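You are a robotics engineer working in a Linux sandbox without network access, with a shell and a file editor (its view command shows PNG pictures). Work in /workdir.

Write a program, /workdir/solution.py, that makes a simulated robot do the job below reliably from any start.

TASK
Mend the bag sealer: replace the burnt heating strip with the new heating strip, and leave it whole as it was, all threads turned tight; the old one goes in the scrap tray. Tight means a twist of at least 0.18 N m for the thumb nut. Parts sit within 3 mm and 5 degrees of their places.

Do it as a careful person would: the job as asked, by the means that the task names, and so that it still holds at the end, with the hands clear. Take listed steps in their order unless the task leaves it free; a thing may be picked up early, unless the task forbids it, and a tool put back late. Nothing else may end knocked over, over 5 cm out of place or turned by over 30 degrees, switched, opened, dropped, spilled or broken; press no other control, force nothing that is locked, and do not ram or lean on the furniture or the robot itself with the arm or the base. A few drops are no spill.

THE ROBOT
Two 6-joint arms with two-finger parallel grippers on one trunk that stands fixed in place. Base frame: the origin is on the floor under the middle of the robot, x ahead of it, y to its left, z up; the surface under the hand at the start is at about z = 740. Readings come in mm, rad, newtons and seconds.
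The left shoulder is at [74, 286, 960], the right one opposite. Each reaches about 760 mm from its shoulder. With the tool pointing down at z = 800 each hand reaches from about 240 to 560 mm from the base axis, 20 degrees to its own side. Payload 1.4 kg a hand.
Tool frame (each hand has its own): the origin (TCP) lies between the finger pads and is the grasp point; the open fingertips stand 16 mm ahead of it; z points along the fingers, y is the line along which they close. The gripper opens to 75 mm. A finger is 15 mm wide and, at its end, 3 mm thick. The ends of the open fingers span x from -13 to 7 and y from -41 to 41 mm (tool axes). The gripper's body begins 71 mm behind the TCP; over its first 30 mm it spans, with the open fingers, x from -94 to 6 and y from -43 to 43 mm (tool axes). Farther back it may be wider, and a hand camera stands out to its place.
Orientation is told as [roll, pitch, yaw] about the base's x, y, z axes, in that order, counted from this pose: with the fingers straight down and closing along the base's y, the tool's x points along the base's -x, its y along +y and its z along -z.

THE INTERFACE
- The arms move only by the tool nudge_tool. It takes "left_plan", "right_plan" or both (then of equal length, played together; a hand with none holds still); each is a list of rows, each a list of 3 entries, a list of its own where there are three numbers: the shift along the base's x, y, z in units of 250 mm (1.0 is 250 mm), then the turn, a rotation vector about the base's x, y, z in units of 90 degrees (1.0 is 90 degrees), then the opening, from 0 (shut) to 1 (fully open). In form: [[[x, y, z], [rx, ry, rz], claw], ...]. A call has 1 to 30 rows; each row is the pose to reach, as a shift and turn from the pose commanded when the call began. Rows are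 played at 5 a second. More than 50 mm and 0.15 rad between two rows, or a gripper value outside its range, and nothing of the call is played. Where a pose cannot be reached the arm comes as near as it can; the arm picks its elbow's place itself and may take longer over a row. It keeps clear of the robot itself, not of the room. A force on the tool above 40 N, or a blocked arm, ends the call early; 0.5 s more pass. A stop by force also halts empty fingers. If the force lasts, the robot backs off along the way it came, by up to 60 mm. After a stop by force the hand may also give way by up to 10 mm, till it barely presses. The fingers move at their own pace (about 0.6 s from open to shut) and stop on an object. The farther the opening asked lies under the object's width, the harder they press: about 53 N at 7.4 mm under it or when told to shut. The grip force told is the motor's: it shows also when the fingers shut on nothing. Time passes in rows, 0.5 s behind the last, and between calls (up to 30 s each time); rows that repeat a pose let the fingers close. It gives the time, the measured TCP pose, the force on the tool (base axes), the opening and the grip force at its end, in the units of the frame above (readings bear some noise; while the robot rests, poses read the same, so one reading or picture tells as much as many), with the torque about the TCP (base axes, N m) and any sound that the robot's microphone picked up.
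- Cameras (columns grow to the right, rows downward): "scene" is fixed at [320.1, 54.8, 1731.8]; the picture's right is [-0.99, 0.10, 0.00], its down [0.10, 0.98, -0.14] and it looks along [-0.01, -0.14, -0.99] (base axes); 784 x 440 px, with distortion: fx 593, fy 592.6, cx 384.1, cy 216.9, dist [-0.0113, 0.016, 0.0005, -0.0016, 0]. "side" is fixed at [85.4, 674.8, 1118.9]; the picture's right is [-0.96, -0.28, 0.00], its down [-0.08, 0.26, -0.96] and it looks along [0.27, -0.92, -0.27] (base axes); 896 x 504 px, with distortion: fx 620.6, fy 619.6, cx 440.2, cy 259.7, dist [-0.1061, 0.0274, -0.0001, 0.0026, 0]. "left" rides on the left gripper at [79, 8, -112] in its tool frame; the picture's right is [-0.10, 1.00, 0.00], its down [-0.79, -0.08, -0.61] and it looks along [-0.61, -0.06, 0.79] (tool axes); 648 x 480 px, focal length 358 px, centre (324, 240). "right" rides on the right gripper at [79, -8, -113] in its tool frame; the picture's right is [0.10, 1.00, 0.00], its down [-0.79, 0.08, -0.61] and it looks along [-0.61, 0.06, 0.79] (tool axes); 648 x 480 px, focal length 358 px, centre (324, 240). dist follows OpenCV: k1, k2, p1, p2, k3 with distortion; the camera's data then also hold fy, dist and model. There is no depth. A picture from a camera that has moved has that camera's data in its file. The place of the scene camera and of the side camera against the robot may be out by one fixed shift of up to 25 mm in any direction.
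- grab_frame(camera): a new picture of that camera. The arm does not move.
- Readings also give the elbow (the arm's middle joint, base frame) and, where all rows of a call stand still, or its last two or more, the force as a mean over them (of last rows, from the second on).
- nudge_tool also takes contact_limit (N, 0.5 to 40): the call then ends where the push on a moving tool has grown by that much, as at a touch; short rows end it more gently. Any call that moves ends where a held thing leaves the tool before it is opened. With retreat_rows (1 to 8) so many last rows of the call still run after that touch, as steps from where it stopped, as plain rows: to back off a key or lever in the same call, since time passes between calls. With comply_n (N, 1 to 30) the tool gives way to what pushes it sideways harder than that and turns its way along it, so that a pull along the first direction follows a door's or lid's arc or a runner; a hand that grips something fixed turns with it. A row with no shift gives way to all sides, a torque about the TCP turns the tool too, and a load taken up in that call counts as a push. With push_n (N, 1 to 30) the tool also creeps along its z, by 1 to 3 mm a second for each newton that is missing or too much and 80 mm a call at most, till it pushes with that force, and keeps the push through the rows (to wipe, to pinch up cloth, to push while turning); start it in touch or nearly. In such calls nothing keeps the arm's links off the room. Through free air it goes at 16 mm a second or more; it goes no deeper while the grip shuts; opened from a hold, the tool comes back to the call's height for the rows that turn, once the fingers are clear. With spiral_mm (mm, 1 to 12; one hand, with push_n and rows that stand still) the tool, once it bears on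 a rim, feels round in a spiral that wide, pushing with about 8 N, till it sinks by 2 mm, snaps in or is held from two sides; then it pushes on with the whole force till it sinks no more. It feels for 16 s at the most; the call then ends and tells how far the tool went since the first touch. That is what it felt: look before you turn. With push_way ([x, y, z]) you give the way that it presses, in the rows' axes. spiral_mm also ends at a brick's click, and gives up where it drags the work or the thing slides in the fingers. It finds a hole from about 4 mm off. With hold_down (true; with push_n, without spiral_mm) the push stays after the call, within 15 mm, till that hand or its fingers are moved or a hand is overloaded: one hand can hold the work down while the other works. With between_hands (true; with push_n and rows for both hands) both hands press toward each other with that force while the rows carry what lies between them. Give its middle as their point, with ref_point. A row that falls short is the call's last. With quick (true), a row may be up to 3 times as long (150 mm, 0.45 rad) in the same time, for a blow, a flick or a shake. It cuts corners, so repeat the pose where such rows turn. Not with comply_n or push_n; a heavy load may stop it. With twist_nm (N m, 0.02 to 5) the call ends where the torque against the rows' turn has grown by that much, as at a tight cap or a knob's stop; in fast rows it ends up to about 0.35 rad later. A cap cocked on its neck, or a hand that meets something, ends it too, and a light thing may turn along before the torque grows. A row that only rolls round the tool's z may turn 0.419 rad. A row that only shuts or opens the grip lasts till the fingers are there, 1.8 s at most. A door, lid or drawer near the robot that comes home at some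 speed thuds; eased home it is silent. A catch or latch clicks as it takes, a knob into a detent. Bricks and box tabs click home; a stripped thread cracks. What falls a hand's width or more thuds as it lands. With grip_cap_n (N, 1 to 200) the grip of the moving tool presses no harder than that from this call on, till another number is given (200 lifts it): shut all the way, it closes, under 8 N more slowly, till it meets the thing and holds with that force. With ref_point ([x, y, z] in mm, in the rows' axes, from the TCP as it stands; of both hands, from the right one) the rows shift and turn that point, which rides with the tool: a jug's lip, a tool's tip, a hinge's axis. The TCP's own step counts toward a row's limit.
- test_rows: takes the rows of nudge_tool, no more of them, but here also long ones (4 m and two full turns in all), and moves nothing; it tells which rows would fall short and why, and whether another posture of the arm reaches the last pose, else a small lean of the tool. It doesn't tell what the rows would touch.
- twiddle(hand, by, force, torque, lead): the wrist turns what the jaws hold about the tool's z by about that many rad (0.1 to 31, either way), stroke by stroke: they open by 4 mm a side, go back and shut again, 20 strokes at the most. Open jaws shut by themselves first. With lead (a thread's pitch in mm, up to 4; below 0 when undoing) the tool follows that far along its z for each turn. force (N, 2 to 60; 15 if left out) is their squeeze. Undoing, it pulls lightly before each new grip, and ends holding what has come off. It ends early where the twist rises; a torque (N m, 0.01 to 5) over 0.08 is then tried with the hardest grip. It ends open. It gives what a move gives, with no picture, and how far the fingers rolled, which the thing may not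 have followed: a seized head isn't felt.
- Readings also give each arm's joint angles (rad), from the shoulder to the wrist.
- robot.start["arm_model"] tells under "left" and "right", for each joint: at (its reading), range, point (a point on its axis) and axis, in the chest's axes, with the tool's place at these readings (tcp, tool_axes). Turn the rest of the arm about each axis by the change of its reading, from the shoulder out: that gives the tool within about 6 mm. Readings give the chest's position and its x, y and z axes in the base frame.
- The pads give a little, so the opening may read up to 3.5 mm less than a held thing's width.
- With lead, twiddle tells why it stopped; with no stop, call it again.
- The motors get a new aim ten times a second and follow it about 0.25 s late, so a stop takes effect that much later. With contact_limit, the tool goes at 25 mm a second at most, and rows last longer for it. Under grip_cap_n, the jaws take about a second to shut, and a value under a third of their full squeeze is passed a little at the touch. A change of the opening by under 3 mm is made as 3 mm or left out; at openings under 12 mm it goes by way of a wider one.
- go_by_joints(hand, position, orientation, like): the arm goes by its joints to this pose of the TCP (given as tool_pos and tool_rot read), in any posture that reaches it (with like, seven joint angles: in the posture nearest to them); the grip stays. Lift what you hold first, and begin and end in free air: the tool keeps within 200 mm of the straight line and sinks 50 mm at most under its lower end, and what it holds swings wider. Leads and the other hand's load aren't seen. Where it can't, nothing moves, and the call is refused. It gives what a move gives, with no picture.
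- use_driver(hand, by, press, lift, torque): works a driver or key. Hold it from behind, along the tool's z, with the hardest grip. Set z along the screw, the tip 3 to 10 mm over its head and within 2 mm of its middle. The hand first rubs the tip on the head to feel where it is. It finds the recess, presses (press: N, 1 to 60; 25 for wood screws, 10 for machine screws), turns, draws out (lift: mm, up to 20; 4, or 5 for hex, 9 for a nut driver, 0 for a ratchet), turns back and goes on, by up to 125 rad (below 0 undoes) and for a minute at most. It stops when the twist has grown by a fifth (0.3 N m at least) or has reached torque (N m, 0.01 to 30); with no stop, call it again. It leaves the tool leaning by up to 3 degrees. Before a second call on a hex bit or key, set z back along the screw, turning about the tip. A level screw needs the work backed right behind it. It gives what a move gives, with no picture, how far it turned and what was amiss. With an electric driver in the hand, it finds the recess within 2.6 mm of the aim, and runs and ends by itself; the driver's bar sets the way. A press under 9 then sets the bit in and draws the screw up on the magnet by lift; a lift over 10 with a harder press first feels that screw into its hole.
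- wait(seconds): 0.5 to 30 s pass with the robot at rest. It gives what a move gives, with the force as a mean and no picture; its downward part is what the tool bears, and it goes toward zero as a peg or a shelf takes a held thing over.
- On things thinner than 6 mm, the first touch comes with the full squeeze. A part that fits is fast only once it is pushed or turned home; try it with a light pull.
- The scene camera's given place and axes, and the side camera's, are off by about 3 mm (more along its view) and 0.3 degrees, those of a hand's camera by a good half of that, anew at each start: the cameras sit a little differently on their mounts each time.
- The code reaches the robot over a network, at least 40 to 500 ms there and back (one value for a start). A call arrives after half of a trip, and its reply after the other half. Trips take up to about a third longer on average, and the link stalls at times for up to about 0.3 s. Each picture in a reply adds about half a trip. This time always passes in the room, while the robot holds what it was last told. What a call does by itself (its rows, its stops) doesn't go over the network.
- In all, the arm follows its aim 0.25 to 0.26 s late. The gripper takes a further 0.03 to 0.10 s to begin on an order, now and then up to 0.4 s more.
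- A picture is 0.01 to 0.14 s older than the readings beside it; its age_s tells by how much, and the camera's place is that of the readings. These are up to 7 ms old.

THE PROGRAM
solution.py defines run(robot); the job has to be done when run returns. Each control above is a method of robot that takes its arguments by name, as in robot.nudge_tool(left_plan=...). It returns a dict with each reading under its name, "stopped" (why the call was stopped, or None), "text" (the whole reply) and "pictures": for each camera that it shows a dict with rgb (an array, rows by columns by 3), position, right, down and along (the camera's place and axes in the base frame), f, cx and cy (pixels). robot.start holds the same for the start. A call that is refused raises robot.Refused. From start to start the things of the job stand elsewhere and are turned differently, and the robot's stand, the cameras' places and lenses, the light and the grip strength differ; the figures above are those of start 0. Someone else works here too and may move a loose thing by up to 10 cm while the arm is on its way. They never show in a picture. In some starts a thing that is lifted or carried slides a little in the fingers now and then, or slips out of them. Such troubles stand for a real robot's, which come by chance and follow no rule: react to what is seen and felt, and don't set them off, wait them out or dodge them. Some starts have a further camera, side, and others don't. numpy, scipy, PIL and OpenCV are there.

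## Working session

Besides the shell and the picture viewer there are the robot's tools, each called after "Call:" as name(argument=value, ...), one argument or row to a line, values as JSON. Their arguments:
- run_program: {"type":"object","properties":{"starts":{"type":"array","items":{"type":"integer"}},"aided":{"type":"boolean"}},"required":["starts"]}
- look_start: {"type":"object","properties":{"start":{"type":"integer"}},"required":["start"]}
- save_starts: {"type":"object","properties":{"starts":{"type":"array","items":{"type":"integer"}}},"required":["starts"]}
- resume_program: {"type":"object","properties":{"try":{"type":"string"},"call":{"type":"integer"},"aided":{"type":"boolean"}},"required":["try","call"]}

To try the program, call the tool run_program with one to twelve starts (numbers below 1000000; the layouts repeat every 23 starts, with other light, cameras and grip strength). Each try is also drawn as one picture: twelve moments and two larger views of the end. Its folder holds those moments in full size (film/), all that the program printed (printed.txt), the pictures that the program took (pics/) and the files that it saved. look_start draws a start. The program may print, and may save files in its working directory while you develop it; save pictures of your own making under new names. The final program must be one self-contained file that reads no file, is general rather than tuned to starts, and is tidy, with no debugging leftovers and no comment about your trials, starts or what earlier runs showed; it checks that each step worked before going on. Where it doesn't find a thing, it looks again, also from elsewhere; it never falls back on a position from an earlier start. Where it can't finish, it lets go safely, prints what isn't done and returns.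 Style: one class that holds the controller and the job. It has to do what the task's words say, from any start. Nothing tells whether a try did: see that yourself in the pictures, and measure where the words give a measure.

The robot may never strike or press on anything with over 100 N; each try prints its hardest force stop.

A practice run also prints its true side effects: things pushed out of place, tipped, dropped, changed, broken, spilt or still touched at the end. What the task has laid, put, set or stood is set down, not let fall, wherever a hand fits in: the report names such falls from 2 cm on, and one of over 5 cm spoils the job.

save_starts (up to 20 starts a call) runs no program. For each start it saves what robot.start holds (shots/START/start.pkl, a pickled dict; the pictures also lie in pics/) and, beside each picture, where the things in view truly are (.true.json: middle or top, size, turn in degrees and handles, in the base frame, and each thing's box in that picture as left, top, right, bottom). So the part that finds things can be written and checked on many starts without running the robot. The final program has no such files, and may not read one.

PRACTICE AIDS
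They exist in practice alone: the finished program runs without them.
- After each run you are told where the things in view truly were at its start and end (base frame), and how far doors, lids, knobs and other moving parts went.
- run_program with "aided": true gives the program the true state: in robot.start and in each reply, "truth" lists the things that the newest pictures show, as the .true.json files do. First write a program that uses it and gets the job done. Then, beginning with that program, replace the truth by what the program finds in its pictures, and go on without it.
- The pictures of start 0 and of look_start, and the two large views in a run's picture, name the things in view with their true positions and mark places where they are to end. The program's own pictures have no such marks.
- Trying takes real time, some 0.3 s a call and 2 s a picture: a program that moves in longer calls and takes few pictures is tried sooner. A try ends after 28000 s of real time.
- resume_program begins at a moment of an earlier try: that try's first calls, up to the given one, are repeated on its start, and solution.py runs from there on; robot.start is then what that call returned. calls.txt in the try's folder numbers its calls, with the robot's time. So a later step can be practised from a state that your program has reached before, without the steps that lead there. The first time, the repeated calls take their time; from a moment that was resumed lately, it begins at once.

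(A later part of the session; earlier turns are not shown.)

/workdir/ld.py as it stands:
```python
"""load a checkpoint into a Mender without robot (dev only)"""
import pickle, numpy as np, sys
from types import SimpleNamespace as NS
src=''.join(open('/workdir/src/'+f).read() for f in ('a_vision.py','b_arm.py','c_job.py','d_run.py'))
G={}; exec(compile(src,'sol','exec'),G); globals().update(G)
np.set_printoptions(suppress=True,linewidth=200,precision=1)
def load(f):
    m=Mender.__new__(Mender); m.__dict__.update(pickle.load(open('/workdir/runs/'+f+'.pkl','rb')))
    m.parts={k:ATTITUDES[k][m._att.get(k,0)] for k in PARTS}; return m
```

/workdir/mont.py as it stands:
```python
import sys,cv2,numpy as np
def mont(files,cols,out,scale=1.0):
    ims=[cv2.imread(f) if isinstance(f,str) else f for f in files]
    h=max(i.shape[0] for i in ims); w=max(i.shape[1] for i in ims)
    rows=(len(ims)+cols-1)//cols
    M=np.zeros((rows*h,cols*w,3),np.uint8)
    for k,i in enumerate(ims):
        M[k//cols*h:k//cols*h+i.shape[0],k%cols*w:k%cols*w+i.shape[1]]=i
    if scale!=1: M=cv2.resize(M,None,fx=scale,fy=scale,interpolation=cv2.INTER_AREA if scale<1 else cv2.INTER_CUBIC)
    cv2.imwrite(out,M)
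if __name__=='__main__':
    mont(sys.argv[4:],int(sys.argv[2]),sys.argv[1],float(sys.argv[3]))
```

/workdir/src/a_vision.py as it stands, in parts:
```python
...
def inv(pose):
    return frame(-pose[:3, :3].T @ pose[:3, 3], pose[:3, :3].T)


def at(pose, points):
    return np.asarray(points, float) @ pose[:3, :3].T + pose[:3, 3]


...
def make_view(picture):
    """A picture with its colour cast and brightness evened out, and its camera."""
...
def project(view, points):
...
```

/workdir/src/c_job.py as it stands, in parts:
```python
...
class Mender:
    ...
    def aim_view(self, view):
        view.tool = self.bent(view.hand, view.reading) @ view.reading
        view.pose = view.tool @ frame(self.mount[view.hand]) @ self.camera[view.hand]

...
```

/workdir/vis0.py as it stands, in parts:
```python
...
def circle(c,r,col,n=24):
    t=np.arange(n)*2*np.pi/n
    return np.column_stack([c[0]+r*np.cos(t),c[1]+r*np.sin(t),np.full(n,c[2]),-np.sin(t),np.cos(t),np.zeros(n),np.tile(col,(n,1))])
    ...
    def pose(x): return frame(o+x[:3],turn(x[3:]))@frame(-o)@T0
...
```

View /workdir/v/m.png

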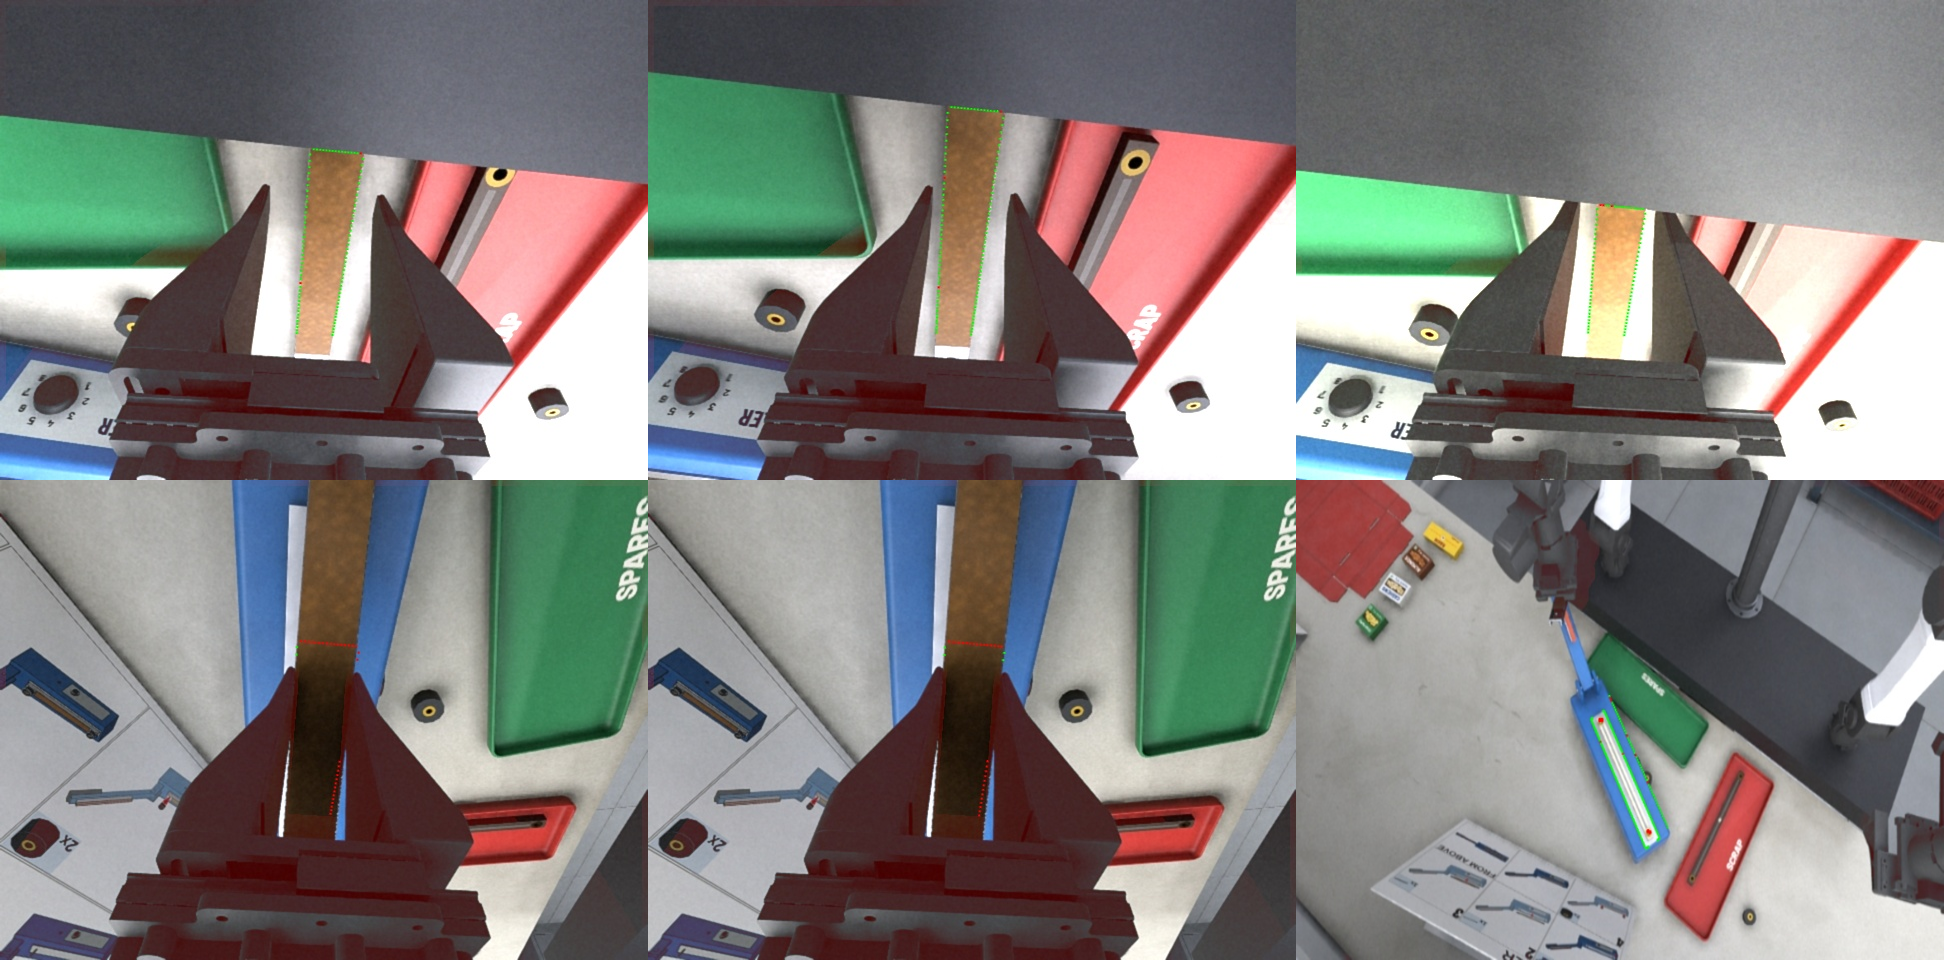

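```bash
cd /workdir; sed -n 30,135p src/a_vision.py
```

```text
# ---------------------------------------------------------------- geometry

def turn(vector):
    return cv2.Rodrigues(np.array(vector, float))[0]


def turn_of(matrix):
    return Rotation.from_matrix(matrix).as_rotvec()


def frame(point=(0, 0, 0), axes=None):
    pose = np.eye(4)
    pose[:3, 3] = point
    if axes is not None:
        pose[:3, :3] = axes
    return pose


def flat(point, yaw):
    return frame(point, turn([0, 0, yaw]))


def inv(pose):
    return frame(-pose[:3, :3].T @ pose[:3, 3], pose[:3, :3].T)


def at(pose, points):
    return np.asarray(points, float) @ pose[:3, :3].T + pose[:3, 3]


def twist(pose):
    return np.r_[pose[:3, 3], turn_of(pose[:3, :3])]


def yaw_of(pose):
    return np.arctan2(pose[1, 0], pose[0, 0])


def level(pose, about):
    """The level pose that agrees with a slightly tilted one at a point of its own."""
    return flat(at(pose, about), yaw_of(pose)) @ frame(np.negative(about))


def wrap(angle):
    return (angle + np.pi) % (2 * np.pi) - np.pi


def ramp(value, low, high):
    return np.clip((value - low) / (high - low), 0, 1).astype(np.float32)


def box(xs, ys, zs):
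    return np.array([(x, y, z) for x in xs for y in ys for z in zs], float)


def drum(x, radius, zs):
    return np.array([(x + radius * np.cos(a), radius * np.sin(a), z)
                     for a in np.arange(12) * 30 * DEG for z in zs])


# ---------------------------------------------------------------- pictures

def make_view(picture):
    """A picture with its colour cast and brightness evened out, and its camera."""
    rgb = np.asarray(picture["rgb"], np.float32)
    some = rgb[::4, ::4].reshape(-1, 3)
    some = some[(np.ptp(some, axis=1) < 0.25 * some.max(1)) & (some.max(1) < 245)]
    grey = np.median(some[some.sum(1) >= np.median(some.sum(1))], axis=0)
    rgb = cv2.GaussianBlur(rgb * (160 / grey).astype(np.float32), (0, 0), 0.7)
    axes = np.column_stack([picture["right"], picture["down"], picture["along"]])
    return SimpleNamespace(
        rgb=rgb, tones=np.dstack([rgb, rgb.max(-1)]),
        pose=frame(picture["position"], Rotation.from_matrix(axes).as_matrix()),
        focal=np.array([picture["f"], picture.get("fy", picture["f"])]),
        centre=np.array([picture["cx"], picture["cy"]]) - 0.5,
        dist=picture.get("dist"),
        blind=np.pad(np.zeros(np.subtract(rgb.shape[:2], 12), np.uint8), 6, constant_values=1))


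def project(view, points):
    local = at(inv(view.pose), points)
    xy = local[..., :2] / np.maximum(local[..., 2:], 1.0)
    if view.dist is not None:
        k1, k2, p1, p2, k3 = view.dist
        xy = np.clip(xy, -1.3, 1.3)
        x, y, r2 = xy[..., 0], xy[..., 1], (xy ** 2).sum(-1)
        gain = 1 + k1 * r2 + k2 * r2 ** 2 + k3 * r2 ** 3
        xy = np.stack([x * gain + 2 * p1 * x * y + p2 * (r2 + 2 * x * x),
                       y * gain + 2 * p2 * x * y + p1 * (r2 + 2 * y * y)], -1)
    return view.centre + view.focal * xy


def sample(image, pixels, outside=0, how=cv2.INTER_LINEAR):
    pixels = np.clip(pixels, -99, 9999).astype(np.float32)
    return cv2.remap(image, pixels[..., 0], pixels[..., 1], how, borderValue=(outside,) * 4)


def covered(mask, pixels, outside=True):
    return sample(mask, pixels, int(outside), cv2.INTER_NEAREST) > 0


def shade(view, hulls, margin=2):
    """The pixels that the given convex bodies cover."""
    mask = np.zeros_like(view.blind)
    for points in hulls:
```

```bash
cd /workdir; sed -n 135,431p src/a_vision.py
```

```text
    for points in hulls:
        corners = np.clip(project(view, points), -9999, 9999).round().astype(np.int32)
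        cv2.fillConvexPoly(mask, cv2.convexHull(corners), 1)
    return cv2.dilate(mask, np.ones((2 * margin + 1,) * 2, np.uint8))


def finger_hulls(width):
    """Points around each finger and the gripper's body, in the tool frame."""
    finger = np.array([(7, 0, 16), (-3, 0, 16), (7, 3, 16), (-3, 3, 16), (-55, 0, -32), (-55, 14, -32),
                       (7, 0, -60), (7, 38, -58), (7, 30, -36), (-60, 0, -60), (-60, 38, -58)], float)
    finger[:, 1] += width / 2
    return [finger, finger * (1, -1, 1), box((-94, 8), (-62, 62), (-90, -60))]


def colours(rgb):
    """How much each pixel looks like each material, from 0 to 1."""
    r, g, b = np.moveaxis(rgb, -1, 0)
    red, yellow, blue, light = (r - g) / (r + 10), (g - b) / (g + 10), (b - r) / (b + 10), (r + g + b) / 3
    peak, tint = rgb.max(-1), np.ptp(rgb, axis=-1) / (light + 25)
    grey, window = ramp(tint, 0.34, 0.22), np.ones((11, 11), np.uint8)
    ridge = light / (cv2.morphologyEx(light, cv2.MORPH_OPEN, window) + 1)
    groove = peak / (cv2.morphologyEx(peak, cv2.MORPH_CLOSE, window) + 1)
    bright = ramp(light / (cv2.blur(light, window.shape) + 1), 1.0, 1.2) * ramp(light, 100, 130)
    return dict(
        blue=ramp(blue, 0.22, 0.42) * ramp(b - g, 0, 10),
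        steel=ramp(blue, 0.03, 0.08) * ramp(blue, 0.42, 0.3) * ramp(b - g, 0, 5),
        red=ramp(red, 0.36, 0.48),
        green=ramp((g - r) / (g + 10), 0.2, 0.35) * ramp(g - b, 0, 10),
        brown=ramp(red, 0.08, 0.16) * ramp(red, 0.48, 0.4) * ramp(yellow, 0.08, 0.18),
        brass=ramp(yellow, 0.1, 0.3) * ramp(red, 0.3, 0.22) * ramp(red, -0.08, 0.0),
        cream=bright * ramp(ridge, 1.03, 1.15) * grey,
        dark=ramp(light, 125, 90) * grey,
        burnt=ramp(groove, 0.88, 0.68) * ramp(tint, 0.5, 0.32),
        table=ramp(light, 80, 110) * grey)


def top_view(view, height, middle, half, cell):
    """The level plane at that height seen from above: places, colours, and what is seen."""
    xs, ys = (m + np.arange(-h, h + 1e-6, cell) for m, h in zip(middle, np.broadcast_to(half, 2)))
    places = np.stack([*np.meshgrid(xs, ys, indexing="ij"), np.full((len(xs), len(ys)), height)], -1)
    pixels = project(view, places)
    return places, colours(sample(view.rgb, pixels)), ~covered(view.blind, pixels)


def distinct(tried, about, apart):
    """Of many (score, pose), the best three poses that lie so far apart along their own axes."""
    best = []
    for _, pose in sorted(tried, key=lambda entry: -entry[0]):
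        steps = ((at(inv(other) @ pose, about) - about) / apart for other in best)
        if len(best) < 3 and all(np.linalg.norm(step) > 1 for step in steps):
            best.append(pose)
    return best


def search(view, pattern, height, middle, half, yaws):
    """The few places where a flat pattern fits well, the best one first."""
    cell, size = pattern.cell, pattern.size // pattern.cell * pattern.cell
    places, maps, seen = top_view(view, height, middle[:2], np.add(half, size), cell)
    seen = seen.astype(np.float32)
    u, v = np.meshgrid(*[np.arange(-size, size + 1e-6, cell)] * 2, indexing="ij")
    tried = []
    for yaw in yaws:
        x, y = u * np.cos(yaw) + v * np.sin(yaw), v * np.cos(yaw) - u * np.sin(yaw)
        score = 0
        for name, weight, zone in pattern.zones:
            inside = zone(x, y).astype(np.float32)
            there, shown = (cv2.matchTemplate(image, inside / inside.sum(), cv2.TM_CCORR)
                            for image in (maps[name] * seen, seen))
            score = score + weight * (there + 0.1 * (weight < 0)) / (shown + 0.1) * 1.1
        peaks = (score > 0.3) & (score == cv2.dilate(score, np.ones((5, 5), np.uint8)))
        tried += [(score[i, j], flat(places[i + len(u) // 2, j + len(u) // 2], yaw))
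                  for i, j in np.argwhere(peaks)[np.argsort(-score[peaks])[:20]]]
    return distinct(tried, np.zeros(3), (20, 10, 1))


def patch(a, b, x0=0):
    return lambda x, y: (abs(x - x0) <= a) & (abs(y) <= b)


def disc(radius):
    return lambda x, y: np.hypot(x, y) <= radius


def border(inner, outer):
    return lambda x, y: outer(x, y) & ~inner(x, y)


def slab(colour, a, b, rim, cell):
    """The pattern of a rectangle of one colour. A pattern's zones are (colour, weight, which x, y)."""
    return SimpleNamespace(cell=cell, size=np.hypot(a, b) + 2 * rim, zones=[
        (colour, 1, patch(a, b)), (colour, -0.7, border(patch(a, b + cell), patch(a, b + rim))),
        (colour, -0.3, border(patch(a + cell, b), patch(a + 2 * rim, b)))])


PATTERNS = dict(
    sealer=SimpleNamespace(cell=4, size=190, zones=[
        ("blue", 0.7, border(patch(140, 17), patch(130, 32))), ("blue", 0.3, patch(28, 25, -157)),
        ("blue", -0.7, patch(126, 15)), ("blue", -0.3, patch(12, 40, 152))]),
    spares=slab("green", 160, 55, 16, 4), scrap=slab("red", 160, 55, 16, 4),
    new=slab("cream", 118, 6, 12, 2.5), old=slab("burnt", 118, 6, 12, 2.5), cover=slab("brown", 92, 11, 12, 3),
    nut=SimpleNamespace(cell=1.5, size=30, zones=[
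        ("dark", 0.7, border(disc(7), disc(12))), ("brass", 0.3, disc(5)), ("dark", -0.8, border(disc(19), disc(28)))]))


# ---------------------------------------------------------------- models of edges
#
# An edge sample is (point, tangent, colour, radius of a rounded edge). Seen from the camera, the
# inside lies on the left of the tangent. A model takes the camera's place in the thing's frame
# and lists (edge samples, convex bodies that may hide them).

def line(start, end, colour, step=3.0, radius=0.0):
    start, end = np.array(start, float), np.array(end, float)
    length = np.linalg.norm(end - start)
    count = max(2, int(length / step))
    return np.array([[*start + (end - start) * (i + 0.5) / count, *(end - start) / length, *colour, radius]
                     for i in range(count)])


def outline(a, b, z, colour):
    return np.vstack([line((1 - a, -b, z), (a - 1, -b, z), colour),
                      line((a, 0.7 - b, z), (a, b - 0.7, z), colour, 1.3),
                      line((a - 1, b, z), (1 - a, b, z), colour),
                      line((-a, b - 0.7, z), (-a, 0.7 - b, z), colour, 1.3)])


def ring(x, z, radius, colour, count=24):
    return np.array([[x + radius * np.cos(a), radius * np.sin(a), z, -np.sin(a), np.cos(a), 0, *colour, 0]
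                     for a in np.arange(count) * 2 * np.pi / count])


def silhouette(edges, eye, depth):
    """The edges of a top face, with those whose wall the camera sees moved to the wall's foot."""
    edges = edges.copy()
    edges[np.cross(edges[:, 3:6], eye - edges[:, :3])[:, 2] < 0, 2] -= depth
    return edges


def nut_model(eye):
    return [(np.vstack([ring(0, 0.4, 5.3, BRASS), ring(0, 0.4, 2.6, DARK, 12),
                        silhouette(ring(0, 0, 12.7, DARK, 36), eye, 14)]), [])]


def new_strip_model(eye):
    return [(np.vstack([outline(118, 7.04, 0, CREAM), outline(100, 1.85, 0.1, RIBBON),
                        *[ring(x, 0.1, 6.1, EYELET) for x in (-STUD_X, STUD_X)]]), [])]


def old_strip_model(eye):
    return [(np.vstack([silhouette(outline(118, 7, 0, DARK), eye, 9),
                        *[ring(x, 0.1, 6, BRASS) for x in (-STUD_X, STUD_X)]]), [])]


def cover_model(eye):
    return [(outline(92.7, 11.56, 0.3, BROWN), [])]


def contour_model(corners, colour):
    """The bare outline of a convex body."""
    def model(eye):
        rays = (corners - eye)[:, :2] / np.maximum(eye[2] - corners[:, 2:], 1.0)
        path = corners[cv2.convexHull(rays.astype(np.float32), returnPoints=False)[:, 0]]
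        return [(np.vstack([line(start, end, colour, max(1.3, np.linalg.norm(end - start) / 80))
                            for start, end in zip(path, np.roll(path, -1, axis=0))]), [])]
    return model


def sealer_model(bar, nuts, untouched):
    """bar: the part that lies uppermost on the rail, if any; nuts: the top of each end's nut, or None.

    The cover has play on its studs, so its edges count only while it is untouched.
    """
    def model(eye):
        hiding = [drum(end * STUD_X, 13.5, (top - 14, top)) if top else drum(end * STUD_X, 3, (0, STUD_TOP))
                  for end, top in nuts.items()]
        groups = [(outline(92.7, 11.56, 12.3, BROWN), hiding)] if bar == "cover" and untouched else []
        foot = {None: 0, "cover": 12}.get(bar, 9)
        for end, top in nuts.items():
            low, high = (end * STUD_X, 0, foot + 1.5), (end * STUD_X, 0, STUD_TOP - 1)
            groups.append((ring(end * STUD_X, top + 0.4, 5.3, BRASS) if top else
                           np.vstack([line(low, high, BRASS, 1.2, 2.35), line(high, low, BRASS, 1.2, 2.35)]), []))
        if bar:
            hiding = hiding + [box((-123, 123), (-12.5, 12.5) if bar == "cover" else (-7.5, 7.5), (1, foot))]
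        rims = [line(*[(120, 36.5 * side, -8), (-150, 36.5 * side, -8)][::side], BLUE, 5, 6)
                for side in (-1, 1) if eye[1] * side < 42]
        if eye[0] < 130:
            rims.append(line((126, -32, -8), (126, 32, -8), BLUE, 4, 6))
        return groups + [(outline(126, 17, 0, METAL), hiding),
                         (np.vstack(rims), hiding + [box((-195, -150), (-30, 30), (0, 50))])]
    return model


def finger_model(width):
    y = width / 2
    sides = [((-4, y, 15), (-18.4, y, -1), 1.2), ((7, y + 5.2, -1), (7, y + 2.6, 13), 1.2),
             ((7, y + 2.2, 13.9), (7, y + 0.4, 13.9), 0.4)]
    edges = [line(*np.multiply((start, end), (1, side, 1))[::side], DARK, step)
             for start, end, step in sides for side in (1, -1)]
    return lambda eye: [(np.vstack(edges), [])]


# ---------------------------------------------------------------- fitting a model to a picture

def lay_out(view, model, pose):
    """A model's edge samples in the picture: pixels, outward normals and which ones can be seen."""
    groups = model(at(inv(pose), view.pose[:3, 3]))
    edges = np.vstack([group for group, _ in groups])
    points = at(pose, edges[:, :3])
    pixels = project(view, points)
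    along = project(view, points + 0.5 * edges[:, 3:6] @ pose[:3, :3].T) - pixels
    normal = along[:, ::-1] * (-1, 1) / (np.linalg.norm(along, axis=1, keepdims=True) + 1e-9)
    bulge = normal * edges[:, 10:] * view.focal[0] / np.maximum(at(inv(view.pose), points)[:, 2:], 1.0)
    pixels, first, free = pixels + bulge, 0, []
    for group, hulls in groups:
        mask = shade(view, [at(pose, hull) for hull in hulls])
        free.append(~covered(mask, pixels[None, first:first + len(group)], False)[0])
        first += len(group)
    return SimpleNamespace(points=edges[:, :3], colours=edges[:, 6:10], pixels=pixels, normal=normal, bulge=bulge,
                           free=np.concatenate(free), ends=abs(edges[:, 3]) < 0.9)


def contrast(drop, weights):
    """How strongly an edge of some colour shows in a drop of the tones across it."""
    return (drop * weights).sum(-1) if weights.any() else abs(drop).max(-1)


def balance(found, shown, ends):
    """The share of the visible edges that were found, the long ones and the ends counting alike."""
    return sum((found * shown * kind).sum(-1) / ((shown * kind).sum(-1) + 3) for kind in (ends, ~ends)) / 2


def hunt(view, model, guess, span, swing, about):
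    """The best few places of a model on a grid of shifts and turns in its own plane."""
    edges = lay_out(view, model, guess)
    step = max(1.2, np.linalg.norm(at(guess, about) - view.pose[:3, 3]) / view.focal[0] * 3, span / 20)
    shifts = np.arange(-(span // step), span // step + 1) * step
    grid = np.array([(x, y, 0) for x in shifts for y in shifts])
    soft = cv2.GaussianBlur(view.tones, (0, 0), 1.3)
    slopes = [cv2.Sobel(soft, cv2.CV_32F, *order, scale=1 / 8) for order in ((1, 0), (0, 1))]
    tried = []
    for yaw in np.arange(-swing, swing + 0.1, 1.0) * DEG:
        pose = guess @ frame(about, turn([0, 0, yaw])) @ frame(-about)
        pixels = project(view, at(pose, edges.points + grid[:, None])) + edges.bulge
        drop = -sum(sample(slope, pixels) * edges.normal[:, k, None] for k, slope in enumerate(slopes))
        shown = edges.free & ~covered(view.blind, pixels)
        scores = balance(ramp(contrast(drop, edges.colours), 1, 6), shown, edges.ends)
        tried += [(scores[i], pose @ frame(grid[i])) for i in np.argsort(-scores)[:12]]
    return distinct(tried, about, 3)


def find_edges(view, edges, reach):
    """How far along its normal each sample's edge lies in the picture, and how sharp it is."""
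    steps = np.arange(-reach - 1.5, reach + 1.6, 0.5)
    across = edges.pixels[:, None] + edges.normal[:, None] * steps[:, None]
    along = edges.normal[:, None, ::-1] * (1, -1)
    profile = sum(sample(view.tones, across + k * along, how=cv2.INTER_CUBIC) for k in (-1, 0, 1)) / 3
    fall, steps = contrast(profile[:, :-2] - profile[:, 2:], edges.colours[:, None]), steps[1:-1]
    peak = 1 + np.argmax((fall * np.exp(-0.3 * (steps / reach) ** 2))[:, 1:-1], axis=1)
    before, top, after = (fall[np.arange(len(peak)), peak + k] for k in (-1, 0, 1))
    offset = steps[peak] + 0.25 * np.clip((before - after) / np.minimum(before - 2 * top + after, -1e-6), -2, 2)
    return offset, np.where(top >= np.maximum(before, after) - 0.3, top, 0)


def fit(view, model, guess, spread, about, start, reaches=(6, 4, 3, 2, 2)):
    """Move a model from start till its edges lie on the picture's, held to guess as spread says."""
    def moved(change):
        return guess @ frame(about + change[:3], turn(change[3:])) @ frame(-about)

    def across(change):
        return (project(view, at(moved(change), edges.points)) * edges.normal).sum(1)

    spread = np.array(spread) * (1, 1, 1, DEG, DEG, DEG)
    change = twist(frame(-about) @ inv(guess) @ start @ frame(about))
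    for reach in reaches:
        edges = lay_out(view, model, moved(change))
        offset, sharp = find_edges(view, edges, reach)
        shown = edges.free & ~covered(view.blind, edges.pixels[None])[0]
        now = across(change)
        slopes = np.column_stack([(across(change + 1e-4 * e) - now) / 1e-4 for e in np.eye(6)])
        for softness in (0.6, 0.3, 0.2, 0.2):
            miss = across(change) - now - offset
            weight = shown * ramp(sharp, 3, 10) / (1 + (miss / (softness * reach)) ** 2) ** 2 / (0.3 * reach) ** 2
            stiffness = slopes.T @ (slopes * weight[:, None]) + np.diag(spread ** -2)
            change = change - np.linalg.solve(stiffness, slopes.T @ (weight * miss) + change / spread ** 2)
    good = shown & (sharp > 4) & (abs(miss) < 0.9)
    return SimpleNamespace(pose=moved(change), doubt=np.linalg.inv(stiffness),
                           share=balance(good, shown, edges.ends), visible=shown.mean())


def locate(view, model, guess, spread, about=(0, 0, 0), span=0, swing=0):
    """Find a model near a guess.

    spread: how far the guess may be off along and about its own axes (mm and degrees, turning
    about the given point); span and swing: how far to search for it in its plane.
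    """
    about = np.array(about, float)
    starts = [guess] + (hunt(view, model, guess, span, swing, about) if span else [])
    return max((fit(view, model, guess, spread, about, start) for start in starts), key=lambda found: found.share)
```

```bash
cd /workdir; cat > t41.py <<'EOF'
from ld import *
import json,cv2
m=load('064_start150/ck176')
rows=[]
for n,pts in ((218,[(0,116),(648,185)]),(221,[(0,72),(648,147)]),(223,[(0,171),(648,242)])):
    j=json.load(open(f'runs/064_start150/pics/{n}_right.json')); j['rgb']=cv2.imread(f'runs/064_start150/pics/{n}_right.png')[...,::-1]
    v=make_view(j); v.hand='right'; v.reading=v.pose@inv(m.camera['right']); m.aim_view(v)
    for p in pts:
        d=v.pose[:3,:3]@np.r_[(np.array(p)-v.centre)/v.focal,1]; e=v.pose[:3,3]
        print(n,e,[(z,(e+d*(z-e[2])/d[2])[:2].round(1).tolist()) for z in (838,830,820,800)])
EOF
python t41.py
```

```text
218 [150.5  73.4 897.2] [(838, [177.4, 23.6]), (830, [181.1, 16.8]), (820, [185.6, 8.4]), (800, [194.7, -8.4])]
218 [150.5  73.4 897.2] [(838, [175.3, 138.5]), (830, [178.7, 147.4]), (820, [182.8, 158.4]), (800, [191.2, 180.4])]
221 [154.7  78.9 901.1] [(838, [175.6, 28.9]), (830, [178.3, 22.5]), (820, [181.6, 14.6]), (800, [188.2, -1.3])]
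221 [154.7  78.9 901.1] [(838, [173.9, 142.8]), (830, [176.3, 150.9]), (820, [179.3, 161.1]), (800, [185.4, 181.3])]
223 [144.   77.3 897.5] [(838, [182.2, 21.7]), (830, [187.3, 14.2]), (820, [193.7, 4.9]), (800, [206.6, -13.8])]
223 [144.   77.3 897.5] [(838, [179.7, 149.6]), (830, [184.5, 159.3]), (820, [190.5, 171.5]), (800, [202.5, 195.8])]
```

```bash
cd /workdir; cat > t42.py <<'EOF'
from ld import *
import json,cv2,glob
from mont import mont
out=[]
for run,ck,names in (('064_start150','ck176',('218_right','221_right','223_right')),):
    m=load(run+'/'+ck)
    fs=sorted(glob.glob(f'runs/{run}/pics/*.json'))
    cand=[]
    for f in fs:
        j=json.load(open(f))
        if 'scene' in f or 'side' in f: continue
        if j['position'][0]<230: cand.append(f)
    print([c[-16:] for c in cand])
    for f in cand[2:6]+cand[-12:-10]+[f'runs/{run}/pics/{n}.json' for n in names[:2]]:
        j=json.load(open(f)); im=cv2.imread(f[:-4]+'png'); j['rgb']=im[...,::-1]; h='left' if 'left' in f else 'right'
        v=make_view(j); v.hand=h; v.reading=v.pose@inv(m.camera[h]); m.aim_view(v)
        for (x,z),c in (((167,860),(0,255,0)),((160,839),(0,0,255))):
            P=np.array([(x,y,z) for y in range(-700,700,6)]); P=P[at(inv(v.pose),P)[:,2]>10]
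            for p in project(v,P): cv2.circle(im,tuple(int(round(k)) for k in p),1,c,-1)
        out.append(im)
mont(out,4,'v/m.png',0.7)
EOF
python t42.py; python - <<'EOF'
import pickle
for s in (0,5,12,9): print(pickle.load(open(f'/workdir/shots/{s}/start.pkl','rb'))['chest position'] if 0 else {k:v for k,v in pickle.load(open(f'/workdir/shots/{s}/start.pkl','rb')).items() if 'chest' in k})
EOF
```

```text
['cs/000_left.json', 's/000_right.json', 'cs/002_left.json', 's/005_right.json', 'cs/007_left.json', 's/008_right.json', 'cs/024_left.json', 's/025_right.json', 's/160_right.json', 's/178_right.json', 's/218_right.json', 's/221_right.json', 's/223_right.json', 'cs/234_left.json', 's/235_right.json', 'cs/241_left.json', 's/242_right.json', 'cs/244_left.json', 's/245_right.json', 's/249_right.json']
{'chest position': [-0.1, -0.0, 960.1], 'chest axes': [[1.0, 0.0, 0.0], [0.0, 1.0, 0.0], [0.0, 0.0, 1.0]]}
{'chest position': [0.1, 0.1, 960.0], 'chest axes': [[1.0, 0.0004, 0.0], [-0.0004, 1.0, 0.0], [0.0, 0.0, 1.0]]}
{'chest position': [0.1, -0.1, 959.9], 'chest axes': [[1.0, 0.0, 0.0], [0.0, 1.0, 0.0], [0.0, 0.0, 1.0]]}
{'chest position': [0.1, -0.1, 960.1], 'chest axes': [[1.0, 0.0, 0.0], [0.0, 1.0, 0.0], [0.0, 0.0, 1.0]]}
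```

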